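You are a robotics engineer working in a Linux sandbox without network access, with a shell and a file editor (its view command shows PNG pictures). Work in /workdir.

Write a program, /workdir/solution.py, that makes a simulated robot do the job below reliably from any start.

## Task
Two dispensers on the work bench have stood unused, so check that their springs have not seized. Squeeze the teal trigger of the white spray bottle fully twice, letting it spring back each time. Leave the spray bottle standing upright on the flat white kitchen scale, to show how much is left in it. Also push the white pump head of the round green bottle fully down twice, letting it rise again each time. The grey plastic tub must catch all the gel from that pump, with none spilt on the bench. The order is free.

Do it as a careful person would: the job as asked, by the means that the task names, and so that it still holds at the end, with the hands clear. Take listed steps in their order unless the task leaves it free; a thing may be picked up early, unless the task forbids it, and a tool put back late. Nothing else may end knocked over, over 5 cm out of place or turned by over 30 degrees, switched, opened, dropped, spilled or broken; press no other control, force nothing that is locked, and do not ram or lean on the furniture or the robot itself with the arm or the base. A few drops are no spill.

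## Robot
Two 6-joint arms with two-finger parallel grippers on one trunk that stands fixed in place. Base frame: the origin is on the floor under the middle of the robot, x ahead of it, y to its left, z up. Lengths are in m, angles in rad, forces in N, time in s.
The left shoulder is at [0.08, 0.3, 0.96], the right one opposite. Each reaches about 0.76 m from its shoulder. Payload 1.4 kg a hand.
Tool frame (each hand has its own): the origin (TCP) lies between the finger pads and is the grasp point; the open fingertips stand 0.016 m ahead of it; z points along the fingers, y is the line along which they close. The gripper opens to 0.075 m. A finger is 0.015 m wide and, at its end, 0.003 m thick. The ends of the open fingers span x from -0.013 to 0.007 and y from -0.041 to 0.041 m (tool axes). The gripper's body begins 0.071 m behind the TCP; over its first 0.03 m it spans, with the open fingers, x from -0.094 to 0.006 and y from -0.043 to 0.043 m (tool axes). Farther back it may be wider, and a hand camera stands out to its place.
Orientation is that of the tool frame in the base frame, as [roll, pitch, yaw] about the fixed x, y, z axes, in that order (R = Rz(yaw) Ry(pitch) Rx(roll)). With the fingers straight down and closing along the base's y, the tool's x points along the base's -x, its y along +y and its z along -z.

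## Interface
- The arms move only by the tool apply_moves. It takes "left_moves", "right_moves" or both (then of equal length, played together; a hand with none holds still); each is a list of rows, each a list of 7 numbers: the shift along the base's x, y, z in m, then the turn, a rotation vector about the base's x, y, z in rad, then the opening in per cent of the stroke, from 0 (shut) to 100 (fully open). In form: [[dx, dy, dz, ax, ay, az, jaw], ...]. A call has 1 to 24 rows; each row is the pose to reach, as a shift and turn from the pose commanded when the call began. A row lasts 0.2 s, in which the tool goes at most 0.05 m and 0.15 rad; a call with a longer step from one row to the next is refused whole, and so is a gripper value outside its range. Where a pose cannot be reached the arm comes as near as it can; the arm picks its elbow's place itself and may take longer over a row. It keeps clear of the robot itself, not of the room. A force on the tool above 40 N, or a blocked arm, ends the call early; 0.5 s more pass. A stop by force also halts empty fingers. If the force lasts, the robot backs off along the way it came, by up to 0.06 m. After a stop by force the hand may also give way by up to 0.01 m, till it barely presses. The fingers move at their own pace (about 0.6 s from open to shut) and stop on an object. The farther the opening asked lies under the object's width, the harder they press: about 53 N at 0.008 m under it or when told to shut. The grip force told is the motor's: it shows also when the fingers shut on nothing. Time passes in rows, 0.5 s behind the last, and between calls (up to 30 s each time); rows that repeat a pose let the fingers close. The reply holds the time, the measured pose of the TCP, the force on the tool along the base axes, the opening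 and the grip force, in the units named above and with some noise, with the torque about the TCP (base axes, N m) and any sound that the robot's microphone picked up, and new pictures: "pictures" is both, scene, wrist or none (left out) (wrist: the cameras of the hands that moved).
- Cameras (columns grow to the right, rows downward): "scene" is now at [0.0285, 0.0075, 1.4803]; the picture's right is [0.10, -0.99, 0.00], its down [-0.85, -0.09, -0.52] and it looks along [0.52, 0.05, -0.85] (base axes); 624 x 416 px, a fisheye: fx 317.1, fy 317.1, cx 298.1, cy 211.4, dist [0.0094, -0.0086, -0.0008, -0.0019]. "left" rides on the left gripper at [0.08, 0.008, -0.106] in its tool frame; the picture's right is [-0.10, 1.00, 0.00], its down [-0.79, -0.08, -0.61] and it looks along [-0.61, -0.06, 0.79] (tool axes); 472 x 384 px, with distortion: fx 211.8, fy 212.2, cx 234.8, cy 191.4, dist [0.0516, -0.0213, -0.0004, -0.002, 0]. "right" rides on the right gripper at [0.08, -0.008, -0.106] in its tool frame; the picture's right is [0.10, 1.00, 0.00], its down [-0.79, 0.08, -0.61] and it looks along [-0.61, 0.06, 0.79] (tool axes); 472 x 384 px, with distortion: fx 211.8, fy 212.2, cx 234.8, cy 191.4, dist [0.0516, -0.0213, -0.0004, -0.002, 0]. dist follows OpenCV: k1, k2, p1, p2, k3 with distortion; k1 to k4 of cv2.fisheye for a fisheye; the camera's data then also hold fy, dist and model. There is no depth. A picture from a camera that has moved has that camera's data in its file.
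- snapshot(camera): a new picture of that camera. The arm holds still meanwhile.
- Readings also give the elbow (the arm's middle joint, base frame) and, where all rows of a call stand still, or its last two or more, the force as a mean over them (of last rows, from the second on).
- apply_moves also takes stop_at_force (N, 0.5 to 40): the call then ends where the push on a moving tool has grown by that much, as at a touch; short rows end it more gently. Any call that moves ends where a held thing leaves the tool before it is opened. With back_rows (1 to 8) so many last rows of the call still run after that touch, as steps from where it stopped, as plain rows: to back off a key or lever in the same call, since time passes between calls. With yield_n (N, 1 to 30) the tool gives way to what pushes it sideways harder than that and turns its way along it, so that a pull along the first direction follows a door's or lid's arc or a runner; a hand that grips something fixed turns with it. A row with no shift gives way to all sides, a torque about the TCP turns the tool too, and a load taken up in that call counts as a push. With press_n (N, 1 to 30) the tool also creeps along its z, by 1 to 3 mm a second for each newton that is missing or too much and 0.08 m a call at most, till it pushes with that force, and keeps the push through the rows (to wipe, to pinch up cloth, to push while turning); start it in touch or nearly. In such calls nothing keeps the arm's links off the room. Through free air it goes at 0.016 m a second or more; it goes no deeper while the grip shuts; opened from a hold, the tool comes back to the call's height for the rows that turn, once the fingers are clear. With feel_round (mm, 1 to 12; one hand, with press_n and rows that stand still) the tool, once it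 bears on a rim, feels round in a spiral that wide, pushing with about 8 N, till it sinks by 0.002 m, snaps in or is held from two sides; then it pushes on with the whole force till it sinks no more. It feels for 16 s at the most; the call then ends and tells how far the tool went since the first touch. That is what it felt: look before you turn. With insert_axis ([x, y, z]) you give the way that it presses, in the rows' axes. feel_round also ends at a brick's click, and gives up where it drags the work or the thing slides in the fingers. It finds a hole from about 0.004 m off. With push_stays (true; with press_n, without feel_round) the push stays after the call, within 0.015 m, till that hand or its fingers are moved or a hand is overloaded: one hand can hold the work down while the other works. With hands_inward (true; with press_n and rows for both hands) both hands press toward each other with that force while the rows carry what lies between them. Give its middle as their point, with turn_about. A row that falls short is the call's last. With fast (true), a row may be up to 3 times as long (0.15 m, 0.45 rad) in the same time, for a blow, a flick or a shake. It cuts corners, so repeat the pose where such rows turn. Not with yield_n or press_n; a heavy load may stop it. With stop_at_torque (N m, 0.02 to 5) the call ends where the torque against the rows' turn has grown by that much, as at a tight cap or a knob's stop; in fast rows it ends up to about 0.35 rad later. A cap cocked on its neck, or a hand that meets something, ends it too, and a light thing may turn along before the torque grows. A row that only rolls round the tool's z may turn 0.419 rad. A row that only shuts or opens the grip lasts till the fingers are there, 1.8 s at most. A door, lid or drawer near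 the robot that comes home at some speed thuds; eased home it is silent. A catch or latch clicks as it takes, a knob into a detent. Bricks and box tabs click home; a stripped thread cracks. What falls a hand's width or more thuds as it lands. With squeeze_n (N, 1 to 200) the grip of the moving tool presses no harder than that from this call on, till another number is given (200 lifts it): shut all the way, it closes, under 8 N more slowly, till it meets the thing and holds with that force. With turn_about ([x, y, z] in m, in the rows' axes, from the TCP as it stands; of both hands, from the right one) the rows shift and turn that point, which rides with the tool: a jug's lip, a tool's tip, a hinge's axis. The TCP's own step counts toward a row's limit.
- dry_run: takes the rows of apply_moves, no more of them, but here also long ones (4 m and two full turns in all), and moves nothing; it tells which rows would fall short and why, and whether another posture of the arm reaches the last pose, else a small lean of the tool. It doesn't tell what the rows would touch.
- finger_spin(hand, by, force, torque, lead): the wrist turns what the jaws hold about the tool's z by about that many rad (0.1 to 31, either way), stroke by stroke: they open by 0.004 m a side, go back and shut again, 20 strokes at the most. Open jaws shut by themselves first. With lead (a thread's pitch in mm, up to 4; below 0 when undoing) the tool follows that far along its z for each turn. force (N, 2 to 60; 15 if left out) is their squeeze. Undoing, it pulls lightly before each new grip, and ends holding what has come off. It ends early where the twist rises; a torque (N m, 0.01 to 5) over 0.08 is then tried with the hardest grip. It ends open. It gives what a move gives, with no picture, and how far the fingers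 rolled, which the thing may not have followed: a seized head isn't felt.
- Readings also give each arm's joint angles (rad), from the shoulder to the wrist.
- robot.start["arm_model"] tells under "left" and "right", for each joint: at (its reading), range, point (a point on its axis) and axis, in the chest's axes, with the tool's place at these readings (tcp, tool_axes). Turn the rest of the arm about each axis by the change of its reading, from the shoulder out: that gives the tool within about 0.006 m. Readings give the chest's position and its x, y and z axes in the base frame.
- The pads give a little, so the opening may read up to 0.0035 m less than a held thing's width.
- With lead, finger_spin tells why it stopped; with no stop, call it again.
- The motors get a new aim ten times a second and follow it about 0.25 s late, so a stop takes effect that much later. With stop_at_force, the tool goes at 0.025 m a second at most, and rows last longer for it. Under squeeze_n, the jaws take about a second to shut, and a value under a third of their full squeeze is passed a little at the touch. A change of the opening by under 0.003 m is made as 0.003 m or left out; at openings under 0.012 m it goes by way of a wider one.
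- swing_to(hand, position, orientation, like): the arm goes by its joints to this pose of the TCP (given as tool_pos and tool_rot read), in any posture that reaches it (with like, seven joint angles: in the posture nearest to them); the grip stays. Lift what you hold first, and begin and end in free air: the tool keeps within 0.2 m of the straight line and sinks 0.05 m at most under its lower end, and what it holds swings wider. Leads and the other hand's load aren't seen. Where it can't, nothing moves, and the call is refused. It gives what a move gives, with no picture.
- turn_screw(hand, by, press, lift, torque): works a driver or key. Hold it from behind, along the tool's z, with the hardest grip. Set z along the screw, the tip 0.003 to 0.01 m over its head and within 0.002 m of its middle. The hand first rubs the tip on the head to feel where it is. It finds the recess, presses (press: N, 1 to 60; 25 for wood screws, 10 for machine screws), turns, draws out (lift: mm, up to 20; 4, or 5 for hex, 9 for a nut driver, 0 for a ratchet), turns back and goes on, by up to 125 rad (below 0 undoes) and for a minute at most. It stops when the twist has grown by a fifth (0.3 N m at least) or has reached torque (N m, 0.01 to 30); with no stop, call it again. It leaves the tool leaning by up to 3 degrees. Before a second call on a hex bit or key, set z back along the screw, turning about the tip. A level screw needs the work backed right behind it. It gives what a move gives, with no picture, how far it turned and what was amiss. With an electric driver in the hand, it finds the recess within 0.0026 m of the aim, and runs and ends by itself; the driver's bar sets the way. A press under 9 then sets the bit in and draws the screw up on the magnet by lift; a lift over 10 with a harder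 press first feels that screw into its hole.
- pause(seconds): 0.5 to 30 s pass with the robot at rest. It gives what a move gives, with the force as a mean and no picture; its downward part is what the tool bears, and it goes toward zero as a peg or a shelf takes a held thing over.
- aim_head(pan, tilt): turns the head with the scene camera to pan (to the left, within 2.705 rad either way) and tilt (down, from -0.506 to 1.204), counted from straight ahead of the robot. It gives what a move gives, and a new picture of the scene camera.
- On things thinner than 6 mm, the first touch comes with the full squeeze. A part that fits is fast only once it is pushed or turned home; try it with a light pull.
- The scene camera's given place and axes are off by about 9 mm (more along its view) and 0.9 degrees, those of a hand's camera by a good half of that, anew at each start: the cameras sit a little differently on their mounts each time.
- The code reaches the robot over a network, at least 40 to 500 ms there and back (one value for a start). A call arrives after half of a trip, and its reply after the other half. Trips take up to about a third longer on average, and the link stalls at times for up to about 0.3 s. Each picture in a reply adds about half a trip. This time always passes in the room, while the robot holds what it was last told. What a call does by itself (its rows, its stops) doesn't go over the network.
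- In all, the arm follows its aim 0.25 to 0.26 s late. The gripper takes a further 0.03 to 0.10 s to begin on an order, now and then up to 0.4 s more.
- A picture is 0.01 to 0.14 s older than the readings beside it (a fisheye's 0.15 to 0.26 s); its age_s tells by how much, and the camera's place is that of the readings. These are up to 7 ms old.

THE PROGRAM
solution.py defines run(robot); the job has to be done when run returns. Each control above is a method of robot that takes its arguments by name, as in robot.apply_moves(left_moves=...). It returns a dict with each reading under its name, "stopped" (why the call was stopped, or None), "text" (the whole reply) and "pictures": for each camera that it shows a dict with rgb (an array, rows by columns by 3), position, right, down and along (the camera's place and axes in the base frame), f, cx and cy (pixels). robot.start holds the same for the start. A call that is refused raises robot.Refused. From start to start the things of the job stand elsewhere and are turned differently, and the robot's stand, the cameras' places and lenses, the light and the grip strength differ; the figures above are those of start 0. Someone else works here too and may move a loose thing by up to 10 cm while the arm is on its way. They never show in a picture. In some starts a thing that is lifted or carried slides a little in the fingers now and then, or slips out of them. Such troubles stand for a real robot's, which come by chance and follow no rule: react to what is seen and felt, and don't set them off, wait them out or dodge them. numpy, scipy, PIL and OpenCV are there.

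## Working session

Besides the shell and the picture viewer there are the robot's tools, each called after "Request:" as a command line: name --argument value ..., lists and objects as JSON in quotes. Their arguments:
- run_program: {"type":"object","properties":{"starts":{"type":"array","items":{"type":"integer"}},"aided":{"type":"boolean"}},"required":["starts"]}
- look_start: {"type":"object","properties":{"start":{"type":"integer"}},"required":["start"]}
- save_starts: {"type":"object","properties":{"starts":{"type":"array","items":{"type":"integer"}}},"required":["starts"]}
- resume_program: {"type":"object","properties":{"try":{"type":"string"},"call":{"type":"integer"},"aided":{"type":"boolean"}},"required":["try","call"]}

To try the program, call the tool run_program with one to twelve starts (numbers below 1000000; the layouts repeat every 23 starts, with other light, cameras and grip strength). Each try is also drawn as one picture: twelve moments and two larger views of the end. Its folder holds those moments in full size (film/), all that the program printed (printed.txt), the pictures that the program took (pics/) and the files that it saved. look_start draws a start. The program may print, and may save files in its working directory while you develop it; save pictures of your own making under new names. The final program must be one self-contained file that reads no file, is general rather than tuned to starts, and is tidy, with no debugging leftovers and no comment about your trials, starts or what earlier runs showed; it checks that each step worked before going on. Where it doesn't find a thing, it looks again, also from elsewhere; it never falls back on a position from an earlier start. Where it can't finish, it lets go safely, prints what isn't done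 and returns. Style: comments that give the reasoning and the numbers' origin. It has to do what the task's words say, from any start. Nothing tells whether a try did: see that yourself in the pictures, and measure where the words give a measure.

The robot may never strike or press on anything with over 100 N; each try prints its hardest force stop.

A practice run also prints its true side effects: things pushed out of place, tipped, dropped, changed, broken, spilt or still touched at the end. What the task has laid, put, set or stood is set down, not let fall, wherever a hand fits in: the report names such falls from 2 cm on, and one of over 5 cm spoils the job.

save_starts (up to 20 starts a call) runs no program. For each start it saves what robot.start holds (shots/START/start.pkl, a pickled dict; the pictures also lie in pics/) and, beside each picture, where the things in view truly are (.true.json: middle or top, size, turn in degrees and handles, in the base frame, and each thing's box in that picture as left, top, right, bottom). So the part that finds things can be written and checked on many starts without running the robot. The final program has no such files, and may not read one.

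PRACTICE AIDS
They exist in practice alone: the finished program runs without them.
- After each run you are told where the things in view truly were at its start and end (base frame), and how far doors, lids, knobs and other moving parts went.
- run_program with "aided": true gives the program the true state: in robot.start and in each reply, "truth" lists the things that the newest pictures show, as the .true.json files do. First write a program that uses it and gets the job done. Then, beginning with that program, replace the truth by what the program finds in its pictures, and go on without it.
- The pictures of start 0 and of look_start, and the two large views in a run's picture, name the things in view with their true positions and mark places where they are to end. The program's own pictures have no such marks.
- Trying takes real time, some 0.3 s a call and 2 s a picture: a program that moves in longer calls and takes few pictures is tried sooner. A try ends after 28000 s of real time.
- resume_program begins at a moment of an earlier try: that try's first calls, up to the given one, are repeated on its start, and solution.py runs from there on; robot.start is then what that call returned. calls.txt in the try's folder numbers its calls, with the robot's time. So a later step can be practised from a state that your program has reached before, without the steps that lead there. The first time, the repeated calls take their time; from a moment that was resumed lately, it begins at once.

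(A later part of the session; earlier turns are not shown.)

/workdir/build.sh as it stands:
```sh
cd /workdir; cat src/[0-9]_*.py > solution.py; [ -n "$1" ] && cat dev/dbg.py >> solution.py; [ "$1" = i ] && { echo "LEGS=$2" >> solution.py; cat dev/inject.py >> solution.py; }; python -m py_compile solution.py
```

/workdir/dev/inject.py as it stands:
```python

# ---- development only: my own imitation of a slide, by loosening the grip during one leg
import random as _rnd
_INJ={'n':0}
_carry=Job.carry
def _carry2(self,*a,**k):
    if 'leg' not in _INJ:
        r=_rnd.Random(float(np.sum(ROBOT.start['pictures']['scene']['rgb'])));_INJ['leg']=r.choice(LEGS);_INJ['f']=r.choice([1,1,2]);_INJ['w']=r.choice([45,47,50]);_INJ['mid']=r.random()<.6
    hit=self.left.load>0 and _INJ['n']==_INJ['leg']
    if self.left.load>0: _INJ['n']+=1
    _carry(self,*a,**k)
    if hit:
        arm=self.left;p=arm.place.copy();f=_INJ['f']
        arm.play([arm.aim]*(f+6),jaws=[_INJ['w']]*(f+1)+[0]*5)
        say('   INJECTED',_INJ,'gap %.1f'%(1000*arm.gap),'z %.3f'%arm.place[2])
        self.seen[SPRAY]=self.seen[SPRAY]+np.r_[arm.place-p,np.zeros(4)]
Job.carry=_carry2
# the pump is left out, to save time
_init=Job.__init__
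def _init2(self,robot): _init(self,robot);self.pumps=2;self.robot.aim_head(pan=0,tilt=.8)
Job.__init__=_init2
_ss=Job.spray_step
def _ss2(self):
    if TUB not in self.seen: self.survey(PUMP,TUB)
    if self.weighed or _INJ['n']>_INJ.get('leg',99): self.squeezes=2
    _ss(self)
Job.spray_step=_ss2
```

Request:
run_program --starts '[41,42,43,44,45,104,105,106]' --aided true

```text
start 41: the program ran to its end; ended at 238 s after 165 calls; force stops 0; side effects: none; picture: runs/041_start41/film.png
truly, at the start (base frame, m): spray bottle trigger middle [0.457, -0.003, 1.085], turned to -0.0 degrees (shut 0.0, open 20.0); spray bottle middle [0.494, 0.0, 0.995], turned 5.0 degrees; kitchen scale pan top [0.548, 0.21, 0.878], turned -90.0 degrees; stain gel pump middle [0.592, -0.2, 1.038], slid to -0.0 (shut 0.0, open 0.013); kitchen scale tare button middle [0.444, 0.155, 0.879], slid to -0.0 (shut 0.0, open 0.002); kitchen scale middle [0.53, 0.21, 0.869], turned -90.0 degrees; drip tub middle [0.57, -0.25, 0.91], turned 90.0 degrees; stain gel pump bottle middle [0.57, -0.2, 0.934], turned 90.0 degrees; sponge middle [0.7, 0.27, 0.876]; face cloth middle [0.53, 0.629, 0.863], its own corners [[0.621, 0.522, 0.863], [0.638, 0.718, 0.863], [0.442, 0.733, 0.863], [0.422, 0.54, 0.864]], 100% lying open; soap end middle [0.73, 0.08, 0.867], turned 60.0 degrees; dosing cup middle [0.82, 0.35, 0.898], turned -90.0 degrees; enamel bowl middle [0.82, 0.18, 0.888], turned 90.0 degrees; stirring paddle middle [0.72, 0.6, 0.865], turned 110.0 degrees; docket pad middle [0.72, -0.47, 0.864], turned -90.0 degrees
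truly, at the end (base frame, m): spray bottle trigger middle [0.524, 0.249, 1.103], turned to -0.0 degrees (shut 0.0, open 20.0); spray bottle middle [0.542, 0.217, 1.013], turned -61.0 degrees; kitchen scale pan top [0.548, 0.21, 0.878], turned -90.0 degrees; stain gel pump middle [0.592, -0.2, 1.038], slid to -0.0 (shut 0.0, open 0.013); stain gel pump bottle middle [0.57, -0.2, 0.934], turned 90.0 degrees; kitchen scale middle [0.53, 0.21, 0.869], turned -90.0 degrees; drip tub middle [0.57, -0.25, 0.91], turned 90.0 degrees; sponge middle [0.7, 0.27, 0.876]; face cloth middle [0.53, 0.629, 0.863], its own corners [[0.621, 0.522, 0.863], [0.638, 0.718, 0.863], [0.442, 0.733, 0.863], [0.422, 0.54, 0.864]], 100% lying open
truly, parts that move: spray bottle trigger turns from 0 (shut) to 20 (open) degrees: -0 at the start, -0 to 20 on the way, -0 at the end; stain gel pump slides from 0 (shut) to 13 (open) mm: -0 at the start, -0 to 13 on the way, -0 at the end; kitchen scale tare button slides from 0 (shut) to 2 (open) mm: -0 at the start, -0 to -0 on the way, -0 at the end; bobble remover switch turns from 0 (shut) to 50 (open) degrees: -0 at the start, -0 to -0 on the way, -0 at the end
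setback: the spray bottle slides in the fingers
done

start 42: the program ran to its end; ended at 170 s after 117 calls; force stops 0; side effects: none; picture: runs/041_start42/film.png
truly, at the start (base frame, m): spray bottle trigger middle [0.635, 0.103, 1.085], turned to -0.0 degrees (shut 0.0, open 20.0); spray bottle middle [0.612, 0.131, 0.995], turned 129.0 degrees; stain gel pump middle [0.592, -0.1, 1.038], slid to -0.0 (shut 0.0, open 0.013); kitchen scale tare button middle [0.444, 0.255, 0.879], slid to -0.0 (shut 0.0, open 0.002); kitchen scale middle [0.53, 0.31, 0.869], turned -90.0 degrees; drip tub middle [0.57, -0.15, 0.91], turned 90.0 degrees; sponge middle [0.7, 0.37, 0.876]; stain gel pump bottle middle [0.57, -0.1, 0.934], turned 90.0 degrees; docket pad middle [0.72, -0.37, 0.864], turned -90.0 degrees; enamel bowl middle [0.82, 0.28, 0.888], turned 90.0 degrees; dosing cup middle [0.82, 0.45, 0.898], turned -90.0 degrees
truly, at the end (base frame, m): spray bottle trigger middle [0.568, 0.278, 1.103], turned to -0.0 degrees (shut 0.0, open 20.0); spray bottle middle [0.546, 0.307, 1.013], turned 127.0 degrees; kitchen scale pan top [0.548, 0.31, 0.878], turned -90.0 degrees; stain gel pump middle [0.592, -0.1, 1.038], slid to -0.0 (shut 0.0, open 0.013); kitchen scale middle [0.53, 0.31, 0.869], turned -90.0 degrees; drip tub middle [0.57, -0.15, 0.91], turned 90.0 degrees; stain gel pump bottle middle [0.57, -0.1, 0.934], turned 90.0 degrees; sponge middle [0.7, 0.37, 0.876]
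truly, parts that move: spray bottle trigger turns from 0 (shut) to 20 (open) degrees: -0 at the start, -0 to 20 on the way, -0 at the end; stain gel pump slides from 0 (shut) to 13 (open) mm: -0 at the start, -0 to 13 on the way, -0 at the end; kitchen scale tare button slides from 0 (shut) to 2 (open) mm: -0 at the start, -0 to -0 on the way, -0 at the end; bobble remover switch turns from 0 (shut) to 50 (open) degrees: -0 at the start, -0 to -0 on the way, -0 at the end
done

start 43: the program ran to its end; ended at 167 s after 128 calls; force stops 0; side effects: none; picture: runs/041_start43/film.png
truly, at the start (base frame, m): spray bottle trigger middle [0.476, 0.036, 1.085], turned to -0.0 degrees (shut 0.0, open 20.0); spray bottle middle [0.469, 0.072, 0.995], turned 102.0 degrees; kitchen scale pan top [0.548, 0.26, 0.878], turned -90.0 degrees; stain gel pump middle [0.592, -0.15, 1.038], slid to -0.0 (shut 0.0, open 0.013); kitchen scale middle [0.53, 0.26, 0.869], turned -90.0 degrees; drip tub middle [0.57, -0.2, 0.91], turned 90.0 degrees; sponge middle [0.7, 0.32, 0.876]; stain gel pump bottle middle [0.57, -0.15, 0.934], turned 90.0 degrees; face cloth middle [0.53, 0.679, 0.863], its own corners [[0.621, 0.572, 0.863], [0.638, 0.768, 0.863], [0.442, 0.783, 0.863], [0.422, 0.59, 0.864]], 100% lying open; enamel bowl middle [0.82, 0.23, 0.888], turned 90.0 degrees; docket pad middle [0.72, -0.42, 0.864], turned -90.0 degrees; dosing cup middle [0.82, 0.4, 0.898], turned -90.0 degrees; soap end middle [0.76, 0.06, 0.863], turned 110.0 degrees
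truly, at the end (base frame, m): spray bottle trigger middle [0.567, 0.226, 1.103], turned to -0.0 degrees (shut 0.0, open 20.0); spray bottle middle [0.548, 0.258, 1.013], turned 120.0 degrees; kitchen scale pan top [0.548, 0.26, 0.878], turned -90.0 degrees; stain gel pump middle [0.592, -0.15, 1.038], slid to -0.0 (shut 0.0, open 0.013); kitchen scale middle [0.53, 0.26, 0.869], turned -90.0 degrees; stain gel pump bottle middle [0.57, -0.15, 0.934], turned 90.0 degrees; drip tub middle [0.57, -0.2, 0.91], turned 90.0 degrees; sponge middle [0.7, 0.32, 0.876]
truly, parts that move: spray bottle trigger turns from 0 (shut) to 20 (open) degrees: -0 at the start, -0 to 20 on the way, -0 at the end; stain gel pump slides from 0 (shut) to 13 (open) mm: -0 at the start, -0 to 13 on the way, -0 at the end; kitchen scale tare button slides from 0 (shut) to 2 (open) mm: -0 at the start, -0 to -0 on the way, -0 at the end; bobble remover switch turns from 0 (shut) to 50 (open) degrees: -0 at the start, -0 to -0 on the way, -0 at the end
done

start 44: the program ran to its end; ended at 173 s after 123 calls; force stops 0; side effects: none; picture: runs/041_start44/film.png
truly, at the start (base frame, m): spray bottle middle [0.551, 0.112, 0.995], turned 176.0 degrees; kitchen scale pan top [0.548, 0.26, 0.878], turned -90.0 degrees; stain gel pump middle [0.592, -0.15, 1.038], slid to -0.0 (shut 0.0, open 0.013); kitchen scale middle [0.53, 0.26, 0.869], turned -90.0 degrees; drip tub middle [0.57, -0.2, 0.91], turned 90.0 degrees; sponge middle [0.7, 0.32, 0.876]; stain gel pump bottle middle [0.57, -0.15, 0.934], turned 90.0 degrees; face cloth middle [0.53, 0.679, 0.863], its own corners [[0.621, 0.572, 0.863], [0.638, 0.768, 0.863], [0.442, 0.783, 0.863], [0.422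, 0.59, 0.864]], 100% lying open; enamel bowl middle [0.82, 0.23, 0.888], turned 90.0 degrees; docket pad middle [0.72, -0.42, 0.864], turned -90.0 degrees; dosing cup middle [0.82, 0.4, 0.898], turned -90.0 degrees; soap end middle [0.76, 0.06, 0.863], turned 110.0 degrees
truly, at the end (base frame, m): spray bottle trigger middle [0.564, 0.226, 1.103], turned to -0.0 degrees (shut 0.0, open 20.0); spray bottle middle [0.545, 0.257, 1.013], turned 122.0 degrees; kitchen scale pan top [0.548, 0.26, 0.878], turned -90.0 degrees; stain gel pump middle [0.592, -0.15, 1.038], slid to -0.0 (shut 0.0, open 0.013); kitchen scale middle [0.53, 0.26, 0.869], turned -90.0 degrees; stain gel pump bottle middle [0.57, -0.15, 0.934], turned 90.0 degrees; drip tub middle [0.57, -0.2, 0.91], turned 90.0 degrees; sponge middle [0.7, 0.32, 0.876]
truly, parts that move: stain gel pump slides from 0 (shut) to 13 (open) mm: -0 at the start, -0 to 13 on the way, -0 at the end; spray bottle trigger turns from 0 (shut) to 20 (open) degrees: -0 at the start, -0 to 20 on the way, -0 at the end; kitchen scale tare button slides from 0 (shut) to 2 (open) mm: -0 at the start, -0 to -0 on the way, -0 at the end; bobble remover switch turns from 0 (shut) to 50 (open) degrees: -0 at the start, -0 to -0 on the way, -0 at the end
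done

start 45: the program ran to its end; ended at 185 s after 128 calls; force stops 0; side effects: none; picture: runs/041_start45/film.png
truly, at the start (base frame, m): spray bottle trigger middle [0.519, -0.019, 1.085], turned to -0.0 degrees (shut 0.0, open 20.0); spray bottle middle [0.49, 0.003, 0.995], turned 142.0 degrees; kitchen scale pan top [0.548, 0.21, 0.878], turned -90.0 degrees; stain gel pump middle [0.592, -0.2, 1.038], slid to -0.0 (shut 0.0, open 0.013); kitchen scale tare button middle [0.444, 0.155, 0.879], slid to -0.0 (shut 0.0, open 0.002); kitchen scale middle [0.53, 0.21, 0.869], turned -90.0 degrees; drip tub middle [0.57, -0.25, 0.91], turned 90.0 degrees; stain gel pump bottle middle [0.57, -0.2, 0.934], turned 90.0 degrees; sponge middle [0.7, 0.27, 0.876]; face cloth middle [0.53, 0.629, 0.863], its own corners [[0.621, 0.522, 0.863], [0.638, 0.718, 0.863], [0.442, 0.733, 0.863], [0.422, 0.54, 0.864]], 100% lying open; soap end middle [0.73, 0.08, 0.867], turned 60.0 degrees; dosing cup middle [0.82, 0.35, 0.898], turned -90.0 degrees; enamel bowl middle [0.82, 0.18, 0.888], turned 90.0 degrees; stirring paddle middle [0.72, 0.6, 0.865], turned 110.0 degrees; docket pad middle [0.72, -0.47, 0.864], turned -90.0 degrees
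truly, at the end (base frame, m): spray bottle trigger middle [0.562, 0.183, 1.103], turned to -0.0 degrees (shut 0.0, open 20.0); spray bottle middle [0.544, 0.216, 1.013], turned 118.0 degrees; kitchen scale pan top [0.548, 0.21, 0.878], turned -90.0 degrees; stain gel pump middle [0.592, -0.2, 1.038], slid to -0.0 (shut 0.0, open 0.013); stain gel pump bottle middle [0.57, -0.2, 0.934], turned 90.0 degrees; drip tub middle [0.57, -0.25, 0.91], turned 90.0 degrees; kitchen scale middle [0.53, 0.21, 0.869], turned -90.0 degrees; sponge middle [0.7, 0.27, 0.876]; face cloth middle [0.53, 0.629, 0.863], its own corners [[0.621, 0.522, 0.863], [0.638, 0.718, 0.863], [0.442, 0.733, 0.863], [0.422, 0.54, 0.864]], 100% lying open
truly, parts that move: spray bottle trigger turns from 0 (shut) to 20 (open) degrees: -0 at the start, -0 to 20 on the way, -0 at the end; stain gel pump slides from 0 (shut) to 13 (open) mm: -0 at the start, -0 to 13 on the way, -0 at the end; kitchen scale tare button slides from 0 (shut) to 2 (open) mm: -0 at the start, -0 to -0 on the way, -0 at the end; bobble remover switch turns from 0 (shut) to 50 (open) degrees: -0 at the start, -0 to -0 on the way, -0 at the end
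done

start 104: the program ran to its end; ended at 172 s after 130 calls; force stops 0; side effects: none; picture: runs/041_start104/film.png
truly, at the start (base frame, m): spray bottle trigger middle [0.447, 0.091, 1.085], turned to -0.0 degrees (shut 0.0, open 20.0); spray bottle middle [0.474, 0.067, 0.995], turned -42.0 degrees; kitchen scale pan top [0.548, 0.26, 0.878], turned -90.0 degrees; stain gel pump middle [0.592, -0.15, 1.038], slid to -0.0 (shut 0.0, open 0.013); kitchen scale middle [0.53, 0.26, 0.869], turned -90.0 degrees; drip tub middle [0.57, -0.2, 0.91], turned 90.0 degrees; stain gel pump bottle middle [0.57, -0.15, 0.934], turned 90.0 degrees; sponge middle [0.7, 0.32, 0.876]; face cloth middle [0.53, 0.679, 0.863], its own corners [[0.621, 0.572, 0.863], [0.638, 0.768, 0.863], [0.442, 0.783, 0.863], [0.422, 0.59, 0.864]], 100% lying open; docket pad middle [0.72, -0.42, 0.864], turned -90.0 degrees; enamel bowl middle [0.82, 0.23, 0.888], turned 90.0 degrees; soap end middle [0.76, 0.06, 0.863], turned 110.0 degrees; dosing cup middle [0.82, 0.4, 0.898], turned -90.0 degrees
truly, at the end (base frame, m): spray bottle trigger middle [0.523, 0.294, 1.103], turned to -0.0 degrees (shut 0.0, open 20.0); spray bottle middle [0.546, 0.265, 1.013], turned -51.0 degrees; kitchen scale pan top [0.548, 0.26, 0.878], turned -90.0 degrees; stain gel pump middle [0.592, -0.15, 1.038], slid to -0.0 (shut 0.0, open 0.013); kitchen scale middle [0.53, 0.26, 0.869], turned -90.0 degrees; stain gel pump bottle middle [0.57, -0.15, 0.934], turned 90.0 degrees; drip tub middle [0.57, -0.2, 0.91], turned 90.0 degrees; sponge middle [0.7, 0.32, 0.876]; docket pad middle [0.72, -0.42, 0.864], turned -90.0 degrees
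truly, parts that move: spray bottle trigger turns from 0 (shut) to 20 (open) degrees: -0 at the start, -0 to 20 on the way, -0 at the end; stain gel pump slides from 0 (shut) to 13 (open) mm: -0 at the start, -0 to 13 on the way, -0 at the end; kitchen scale tare button slides from 0 (shut) to 2 (open) mm: -0 at the start, -0 to -0 on the way, -0 at the end; bobble remover switch turns from 0 (shut) to 50 (open) degrees: -0 at the start, -0 to -0 on the way, -0 at the end
done

start 105: the program ran to its end; ended at 154 s after 124 calls; force stops 0; side effects: none; picture: runs/041_start105/film.png
truly, at the start (base frame, m): spray bottle trigger middle [0.446, 0.012, 1.085], turned to -0.0 degrees (shut 0.0, open 20.0); spray bottle middle [0.448, 0.049, 0.995], turned 88.0 degrees; kitchen scale pan top [0.498, 0.26, 0.878], turned -90.0 degrees; stain gel pump middle [0.542, -0.15, 1.038], slid to -0.0 (shut 0.0, open 0.013); drip tub middle [0.52, -0.2, 0.91], turned 90.0 degrees; kitchen scale middle [0.48, 0.26, 0.869], turned -90.0 degrees; stain gel pump bottle middle [0.52, -0.15, 0.934], turned 90.0 degrees; sponge middle [0.65, 0.32, 0.876]; rubber stamp middle [0.67, -0.56, 0.899], turned -90.0 degrees; soap end middle [0.68, 0.13, 0.867], turned 60.0 degrees; face cloth middle [0.48, 0.679, 0.863], its own corners [[0.571, 0.572, 0.863], [0.588, 0.768, 0.863], [0.392, 0.783, 0.863], [0.372, 0.59, 0.864]], 100% lying open; knitted wool mat middle [0.828, -0.228, 0.863], its own corners [[0.919, -0.325, 0.863], [0.911, -0.128, 0.863], [0.742, -0.133, 0.863], [0.75, -0.33, 0.863]], 100% lying open; button blank dish middle [0.81, -0.44, 0.867], turned -90.0 degrees
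truly, at the end (base frame, m): spray bottle trigger middle [0.503, 0.226, 1.103], turned to -0.0 degrees (shut 0.0, open 20.0); spray bottle middle [0.491, 0.261, 1.013], turned 110.0 degrees; stain gel pump middle [0.542, -0.15, 1.038], slid to -0.0 (shut 0.0, open 0.013); kitchen scale middle [0.48, 0.26, 0.869], turned -90.0 degrees; stain gel pump bottle middle [0.52, -0.15, 0.934], turned 90.0 degrees; drip tub middle [0.52, -0.2, 0.91], turned 90.0 degrees; sponge middle [0.65, 0.32, 0.876]; docket pad middle [0.67, -0.42, 0.864], turned -90.0 degrees
truly, parts that move: spray bottle trigger turns from 0 (shut) to 20 (open) degrees: -0 at the start, -0 to 20 on the way, -0 at the end; stain gel pump slides from 0 (shut) to 13 (open) mm: -0 at the start, -0 to 13 on the way, -0 at the end; kitchen scale tare button slides from 0 (shut) to 2 (open) mm: -0 at the start, -0 to -0 on the way, -0 at the end; bobble remover switch turns from 0 (shut) to 50 (open) degrees: -0 at the start, -0 to -0 on the way, -0 at the end
done

start 106: the program ran to its end; ended at 239 s after 164 calls; force stops 0; side effects: none; picture: runs/041_start106/film.png
truly, at the start (base frame, m): spray bottle trigger middle [0.505, 0.064, 1.085], turned to -0.0 degrees (shut 0.0, open 20.0); spray bottle middle [0.498, 0.1, 0.995], turned 101.0 degrees; kitchen scale pan top [0.498, 0.26, 0.878], turned -90.0 degrees; stain gel pump middle [0.542, -0.15, 1.038], slid to -0.0 (shut 0.0, open 0.013); drip tub middle [0.52, -0.2, 0.91], turned 90.0 degrees; kitchen scale middle [0.48, 0.26, 0.869], turned -90.0 degrees; stain gel pump bottle middle [0.52, -0.15, 0.934], turned 90.0 degrees; sponge middle [0.65, 0.32, 0.876]; rubber stamp middle [0.67, -0.56,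 0.899], turned -90.0 degrees; face cloth middle [0.48, 0.679, 0.863], its own corners [[0.571, 0.572, 0.863], [0.588, 0.768, 0.863], [0.392, 0.783, 0.863], [0.372, 0.59, 0.864]], 100% lying open; button blank middle [0.795, -0.436, 0.868], turned 90.0 degrees; button blank middle [0.79, -0.47, 0.868], turned 90.0 degrees; button blank dish middle [0.81, -0.44, 0.867], turned -90.0 degrees; knitted wool mat middle [0.828, -0.228, 0.863], its own corners [[0.919, -0.325, 0.863], [0.911, -0.128, 0.863], [0.742, -0.133, 0.863], [0.75, -0.33, 0.863]], 100% lying open
truly, at the end (base frame, m): spray bottle trigger middle [0.51, 0.23, 1.103], turned to -0.0 degrees (shut 0.0, open 20.0); spray bottle middle [0.492, 0.262, 1.013], turned 118.0 degrees; kitchen scale pan top [0.498, 0.261, 0.878], turned -90.0 degrees; stain gel pump middle [0.542, -0.15, 1.038], slid to -0.0 (shut 0.0, open 0.013); kitchen scale middle [0.48, 0.261, 0.869], turned -90.0 degrees; stain gel pump bottle middle [0.52, -0.15, 0.934], turned 90.0 degrees; drip tub middle [0.52, -0.2, 0.91], turned 90.0 degrees; sponge middle [0.65, 0.32, 0.876]; docket pad middle [0.67, -0.42, 0.864], turned -90.0 degrees
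truly, parts that move: spray bottle trigger turns from 0 (shut) to 20 (open) degrees: -0 at the start, -0 to 20 on the way, -0 at the end; stain gel pump slides from 0 (shut) to 13 (open) mm: -0 at the start, -0 to 13 on the way, -0 at the end; kitchen scale tare button slides from 0 (shut) to 2 (open) mm: -0 at the start, -0 to -0 on the way, -0 at the end; bobble remover switch turns from 0 (shut) to 50 (open) degrees: -0 at the start, -0 to -0 on the way, -0 at the end
setback: the spray bottle slides in the fingers
done
```

```bash
cd /workdir && python sum.py 041 | grep -v "^ *$" | uniq | cut -c1-330
```

```text
041_start104 calls 130 low {'pump': 0.81, 'spray': 0.74} | done
  pump 0.99/1.00@109 0.98/1.00@121 | 0.98/1.00@108 1.01/1.00@117 |
   [ -90 -198 -0 ] in(180,-43) gap29.8 L8.9 s1.8 L9.0 s-0.6 L9.1 s-2.0 L7.9 s-1.0 L8.3 s-0.5 L8.2 s-0.4 DOWN[10 7 17 ] T0.0 [5 4 0 ] in(-90,35) gap52.1 click gap51.2 click [1 4 0 ]
041_start105 calls 124 low {'pump': 0.88, 'spray': 0.62} | done
  pump 0.97/1.00@103 0.97/1.00@103 | 0.96/1.00@098 0.96/1.00@098 |
   [ -69 -209 -0 ] in(13,-79) gap30.1 L8.9 s3.2 L8.3 s-1.9 L8.2 s2.2 L8.3 s-0.8 L8.5 s0.3 L8.3 s-1.4 DOWN[ 8 2 17 ] T0.0 [-1 -1 0 ] in(90,30) gap52.5 click gap52.5 click [-4 6 -0 ]
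041_start106 calls 164 low {'pump': 0.88, 'spray': 0.63} | done
  pump 0.99/1.00@105 0.96/1.00@114 | 0.99/1.00@105 0.96/1.00@106 |
   [ -25 -163 0 ] in(9,-70) gap29.9 L9.1 s2.5 L8.0 s31.6 DOWN[ 3 -139 -12 ] T0.0 
   !! 80 118.5 SETBACK in weigh the spray bottle slides in the fingers [0.87 0.94]
 gap75.1 down33 [ -18 -145 1 ] in(4,-70) gap30.3 L8.8 s1.6 L8.8 s-0.4 L8.6 s-1.0 L8.7 s-0.1 DOWN[ 6 2 15 ] T0.0 [ 1 2 -0 ] in(90,36) gap52.4 click gap52.4 click [-1 8 -0 ]
041_start41 calls 165 low {'pump': 0.83, 'spray': 0.65} | done
  pump 0.96/1.00@109 0.96/1.00@127 | 0.96/1.00@109 0.95/1.00@122 |
   [ -70 -211 -0 ] in(90,-84) gap30.3 L8.6 s32.7 DOWN[ -39 -200 -19 ] T0.0 
   !! 80 104.9 SETBACK in weigh the spray bottle slides in the fingers [0.87 1. ]
 gap49.3 down30 [ -67 -199 -0 ] in(180,-9) gap30.4 L8.9 s3.7 L8.6 s1.3 L8.5 s-0.2 L8.3 s0.0 L8.1 s-0.6 L8.1 s0.3 DOWN[ 6 2 16 ] T0.0 [-3 -0 -0 ] in(-90,27) gap51.3 click gap50.5 click [-5 5 -0 ]
041_start42 calls 117 low {'pump': 0.8, 'spray': 0.66} | done
  pump 0.98/1.00@113 0.96/1.00@128 | 0.98/1.00@111 1.01/1.00@127 |
   [ 34 -184 0 ] in(0,-51) gap30.2 L9.2 s4.1 L8.8 s0.1 L8.7 s-0.7 L8.6 s-1.3 L8.7 s-1.1 DOWN[ 5 3 15 ] T0.0 [-2 -1 0 ] in(90,42) gap52.3 click gap52.0 click [-2 0 0 ]
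041_start43 calls 128 low {'pump': 0.85, 'spray': 0.6} | done
  pump 0.97/1.00@114 0.97/1.00@128 | 0.97/1.00@114 0.99/1.00@128 |
   [ -99 -189 -0 ] in(4,-73) gap31.2 L9.0 s3.0 L9.0 s0.6 L8.8 s0.6 L7.7 s-0.7 L7.7 s0.7 L7.8 s0.3 DOWN[ 6 2 15 ] T0.0 [3 2 0 ] in(90,35) gap52.3 click gap51.1 click [2 2 0 ]
041_start44 calls 123 low {'pump': 0.85, 'spray': 0.6} | done
  pump 0.97/1.00@110 0.99/1.00@126 | 0.97/1.00@109 0.96/1.00@121 |
   [ -21 -153 -0 ] in(0,-4) gap32.4 L9.5 s1.7 L9.4 s-0.6 L9.3 s-0.8 L9.1 s-1.0 DOWN[ 9 1 18 ] T0.0 [-1 -1 -0 ] in(90,36) gap52.6 click gap52.2 click [-2 1 -0 ]
041_start45 calls 128 low {'pump': 0.84, 'spray': 0.57} | done
  pump 0.98/1.00@107 0.98/1.00@109 | 0.98/1.00@108 0.97/1.00@111 |
   [ -82 -207 0 ] in(0,-38) gap30.5 L7.8 s5.0 L7.8 s0.7 L7.6 s-0.6 L7.7 s-0.5 L7.7 s-0.3 L6.9 s-2.4 DOWN[ 6 7 14 ] T0.0 [3 7 0 ] in(90,34) gap52.5 click gap52.5 click [-0 11 0 ]
```

```bash
cd /workdir && sh build.sh && cp solution.py tmp/solution_final_candidate.py && grep -nE "open\(|pickle|truth|LEGS" solution.py; awk 'length>125' solution.py | wc -l; sed -n '/def pump(self)/,/the spray bottle$/p' solution.py
```

```text
0
    def pump(self):
        """Presses the head with the side of the shut fingers, from the right.

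        Fingers that point down would fold the weak wrist; lying level and turned well across the
        forearm they load it least, and their camera sees the stem.
        """
        arm = self.right
        pose, _ = self.survey(PUMP, TUB)
        top = spot(PUMP, pose, PUMP_TOP * UP)
        headings = [h for h in np.radians(np.arange(-20, 100)) if arm.room(top, pointing(h, roll=np.pi / 2)) > 0.19]
        if not headings:
            raise Setback("the pump is out of reach")

        def touch(pose, above=0.0):
            # The flat part of the lower finger's side has its middle 3 mm beside, 5 mm under and 4 mm ahead of the TCP.
            axes = lean_of(pose) @ pointing(headings[-1], roll=np.pi / 2)
            return spot(PUMP, pose, (PUMP_TOP + above) * UP) + axes @ [0.003, 0.005, -0.004], axes

        arm.jaw = 0
        self.travel(arm, *arm.eased(*backed(touch(pose, 0.065), 0.04)))
        pose = arm.sight(PUMP, pose, first=True)
        pose = self.line_up(arm, PUMP, pose, lambda p: touch(p, 0.025), 0.003, moving=True)
        while self.pumps < 2:
            if len(self.look(PUMP, TUB)) < 2 or over_tub(self.ranged(PUMP, TUB, TUB_FLOOR), self.seen[TUB]) < 0.012:
                raise Setback("the spout is not seen to be over the tub")
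            self.press(pose, touch(pose))
            arm.play([arm.inverse(*touch(pose, 0.03)) + arm.bias], pace=0.02)
            arm.jaw = 0
            pose = self.line_up(arm, PUMP, pose, lambda p: touch(p, 0.025), 0.003, moving=True)
            if pose[6] > 0.2:
                self.robot.pause(seconds=3)
                if arm.sight(PUMP, pose, moving=True)[6] > 0.2:
                    raise Setback("the pump head does not rise again")

    def press(self, pose, touch):
        """One stroke, in stages, watching the stem."""
        arm = self.right

        def push(force):
            goal = arm.inverse(touch[0] - (0.013 * min(force / 20, 1) + 0.0003 * force) * UP, touch[1])
            arm.play([goal + arm.bias - force * arm.give(goal)] * 3, pace=0.02)
            return arm.sight(PUMP, pose - np.r_[FLEX * force * UP, np.zeros(4)], moving=True)[6]

        force = 12
        depths = [push(force)]
        if depths[0] < 0.12:
            raise Setback("the finger has missed the pump head")
        try:
            for lag in (0.114, 0.132):  # at about 0.14 m the arm counts as blocked
                force = min(force + (lag - arm.lag()) / (arm.give(arm.joints) ** 2 @ STIFFNESS), 29)
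                depths.append(push(force))
            # The picture tells the depth within 0.8 mm; one more push from that near reaches the stop.
            while min(depths[-2:]) < 0.94 and arm.lag() < 0.138 and arm.jaw < 48:
                arm.jaw += 12  # drives the lower finger on by 4.5 mm, while friction holds the joints
                depths.append(push(force))
        finally:
            self.pumps += max(depths) > 0.8  # the dose is out: a further stroke would be one too many
        if max(depths) <= 0.8:
            raise Setback("the pump head did not go all the way down")

    # ------------------------------------------------------------ the spray bottle
```

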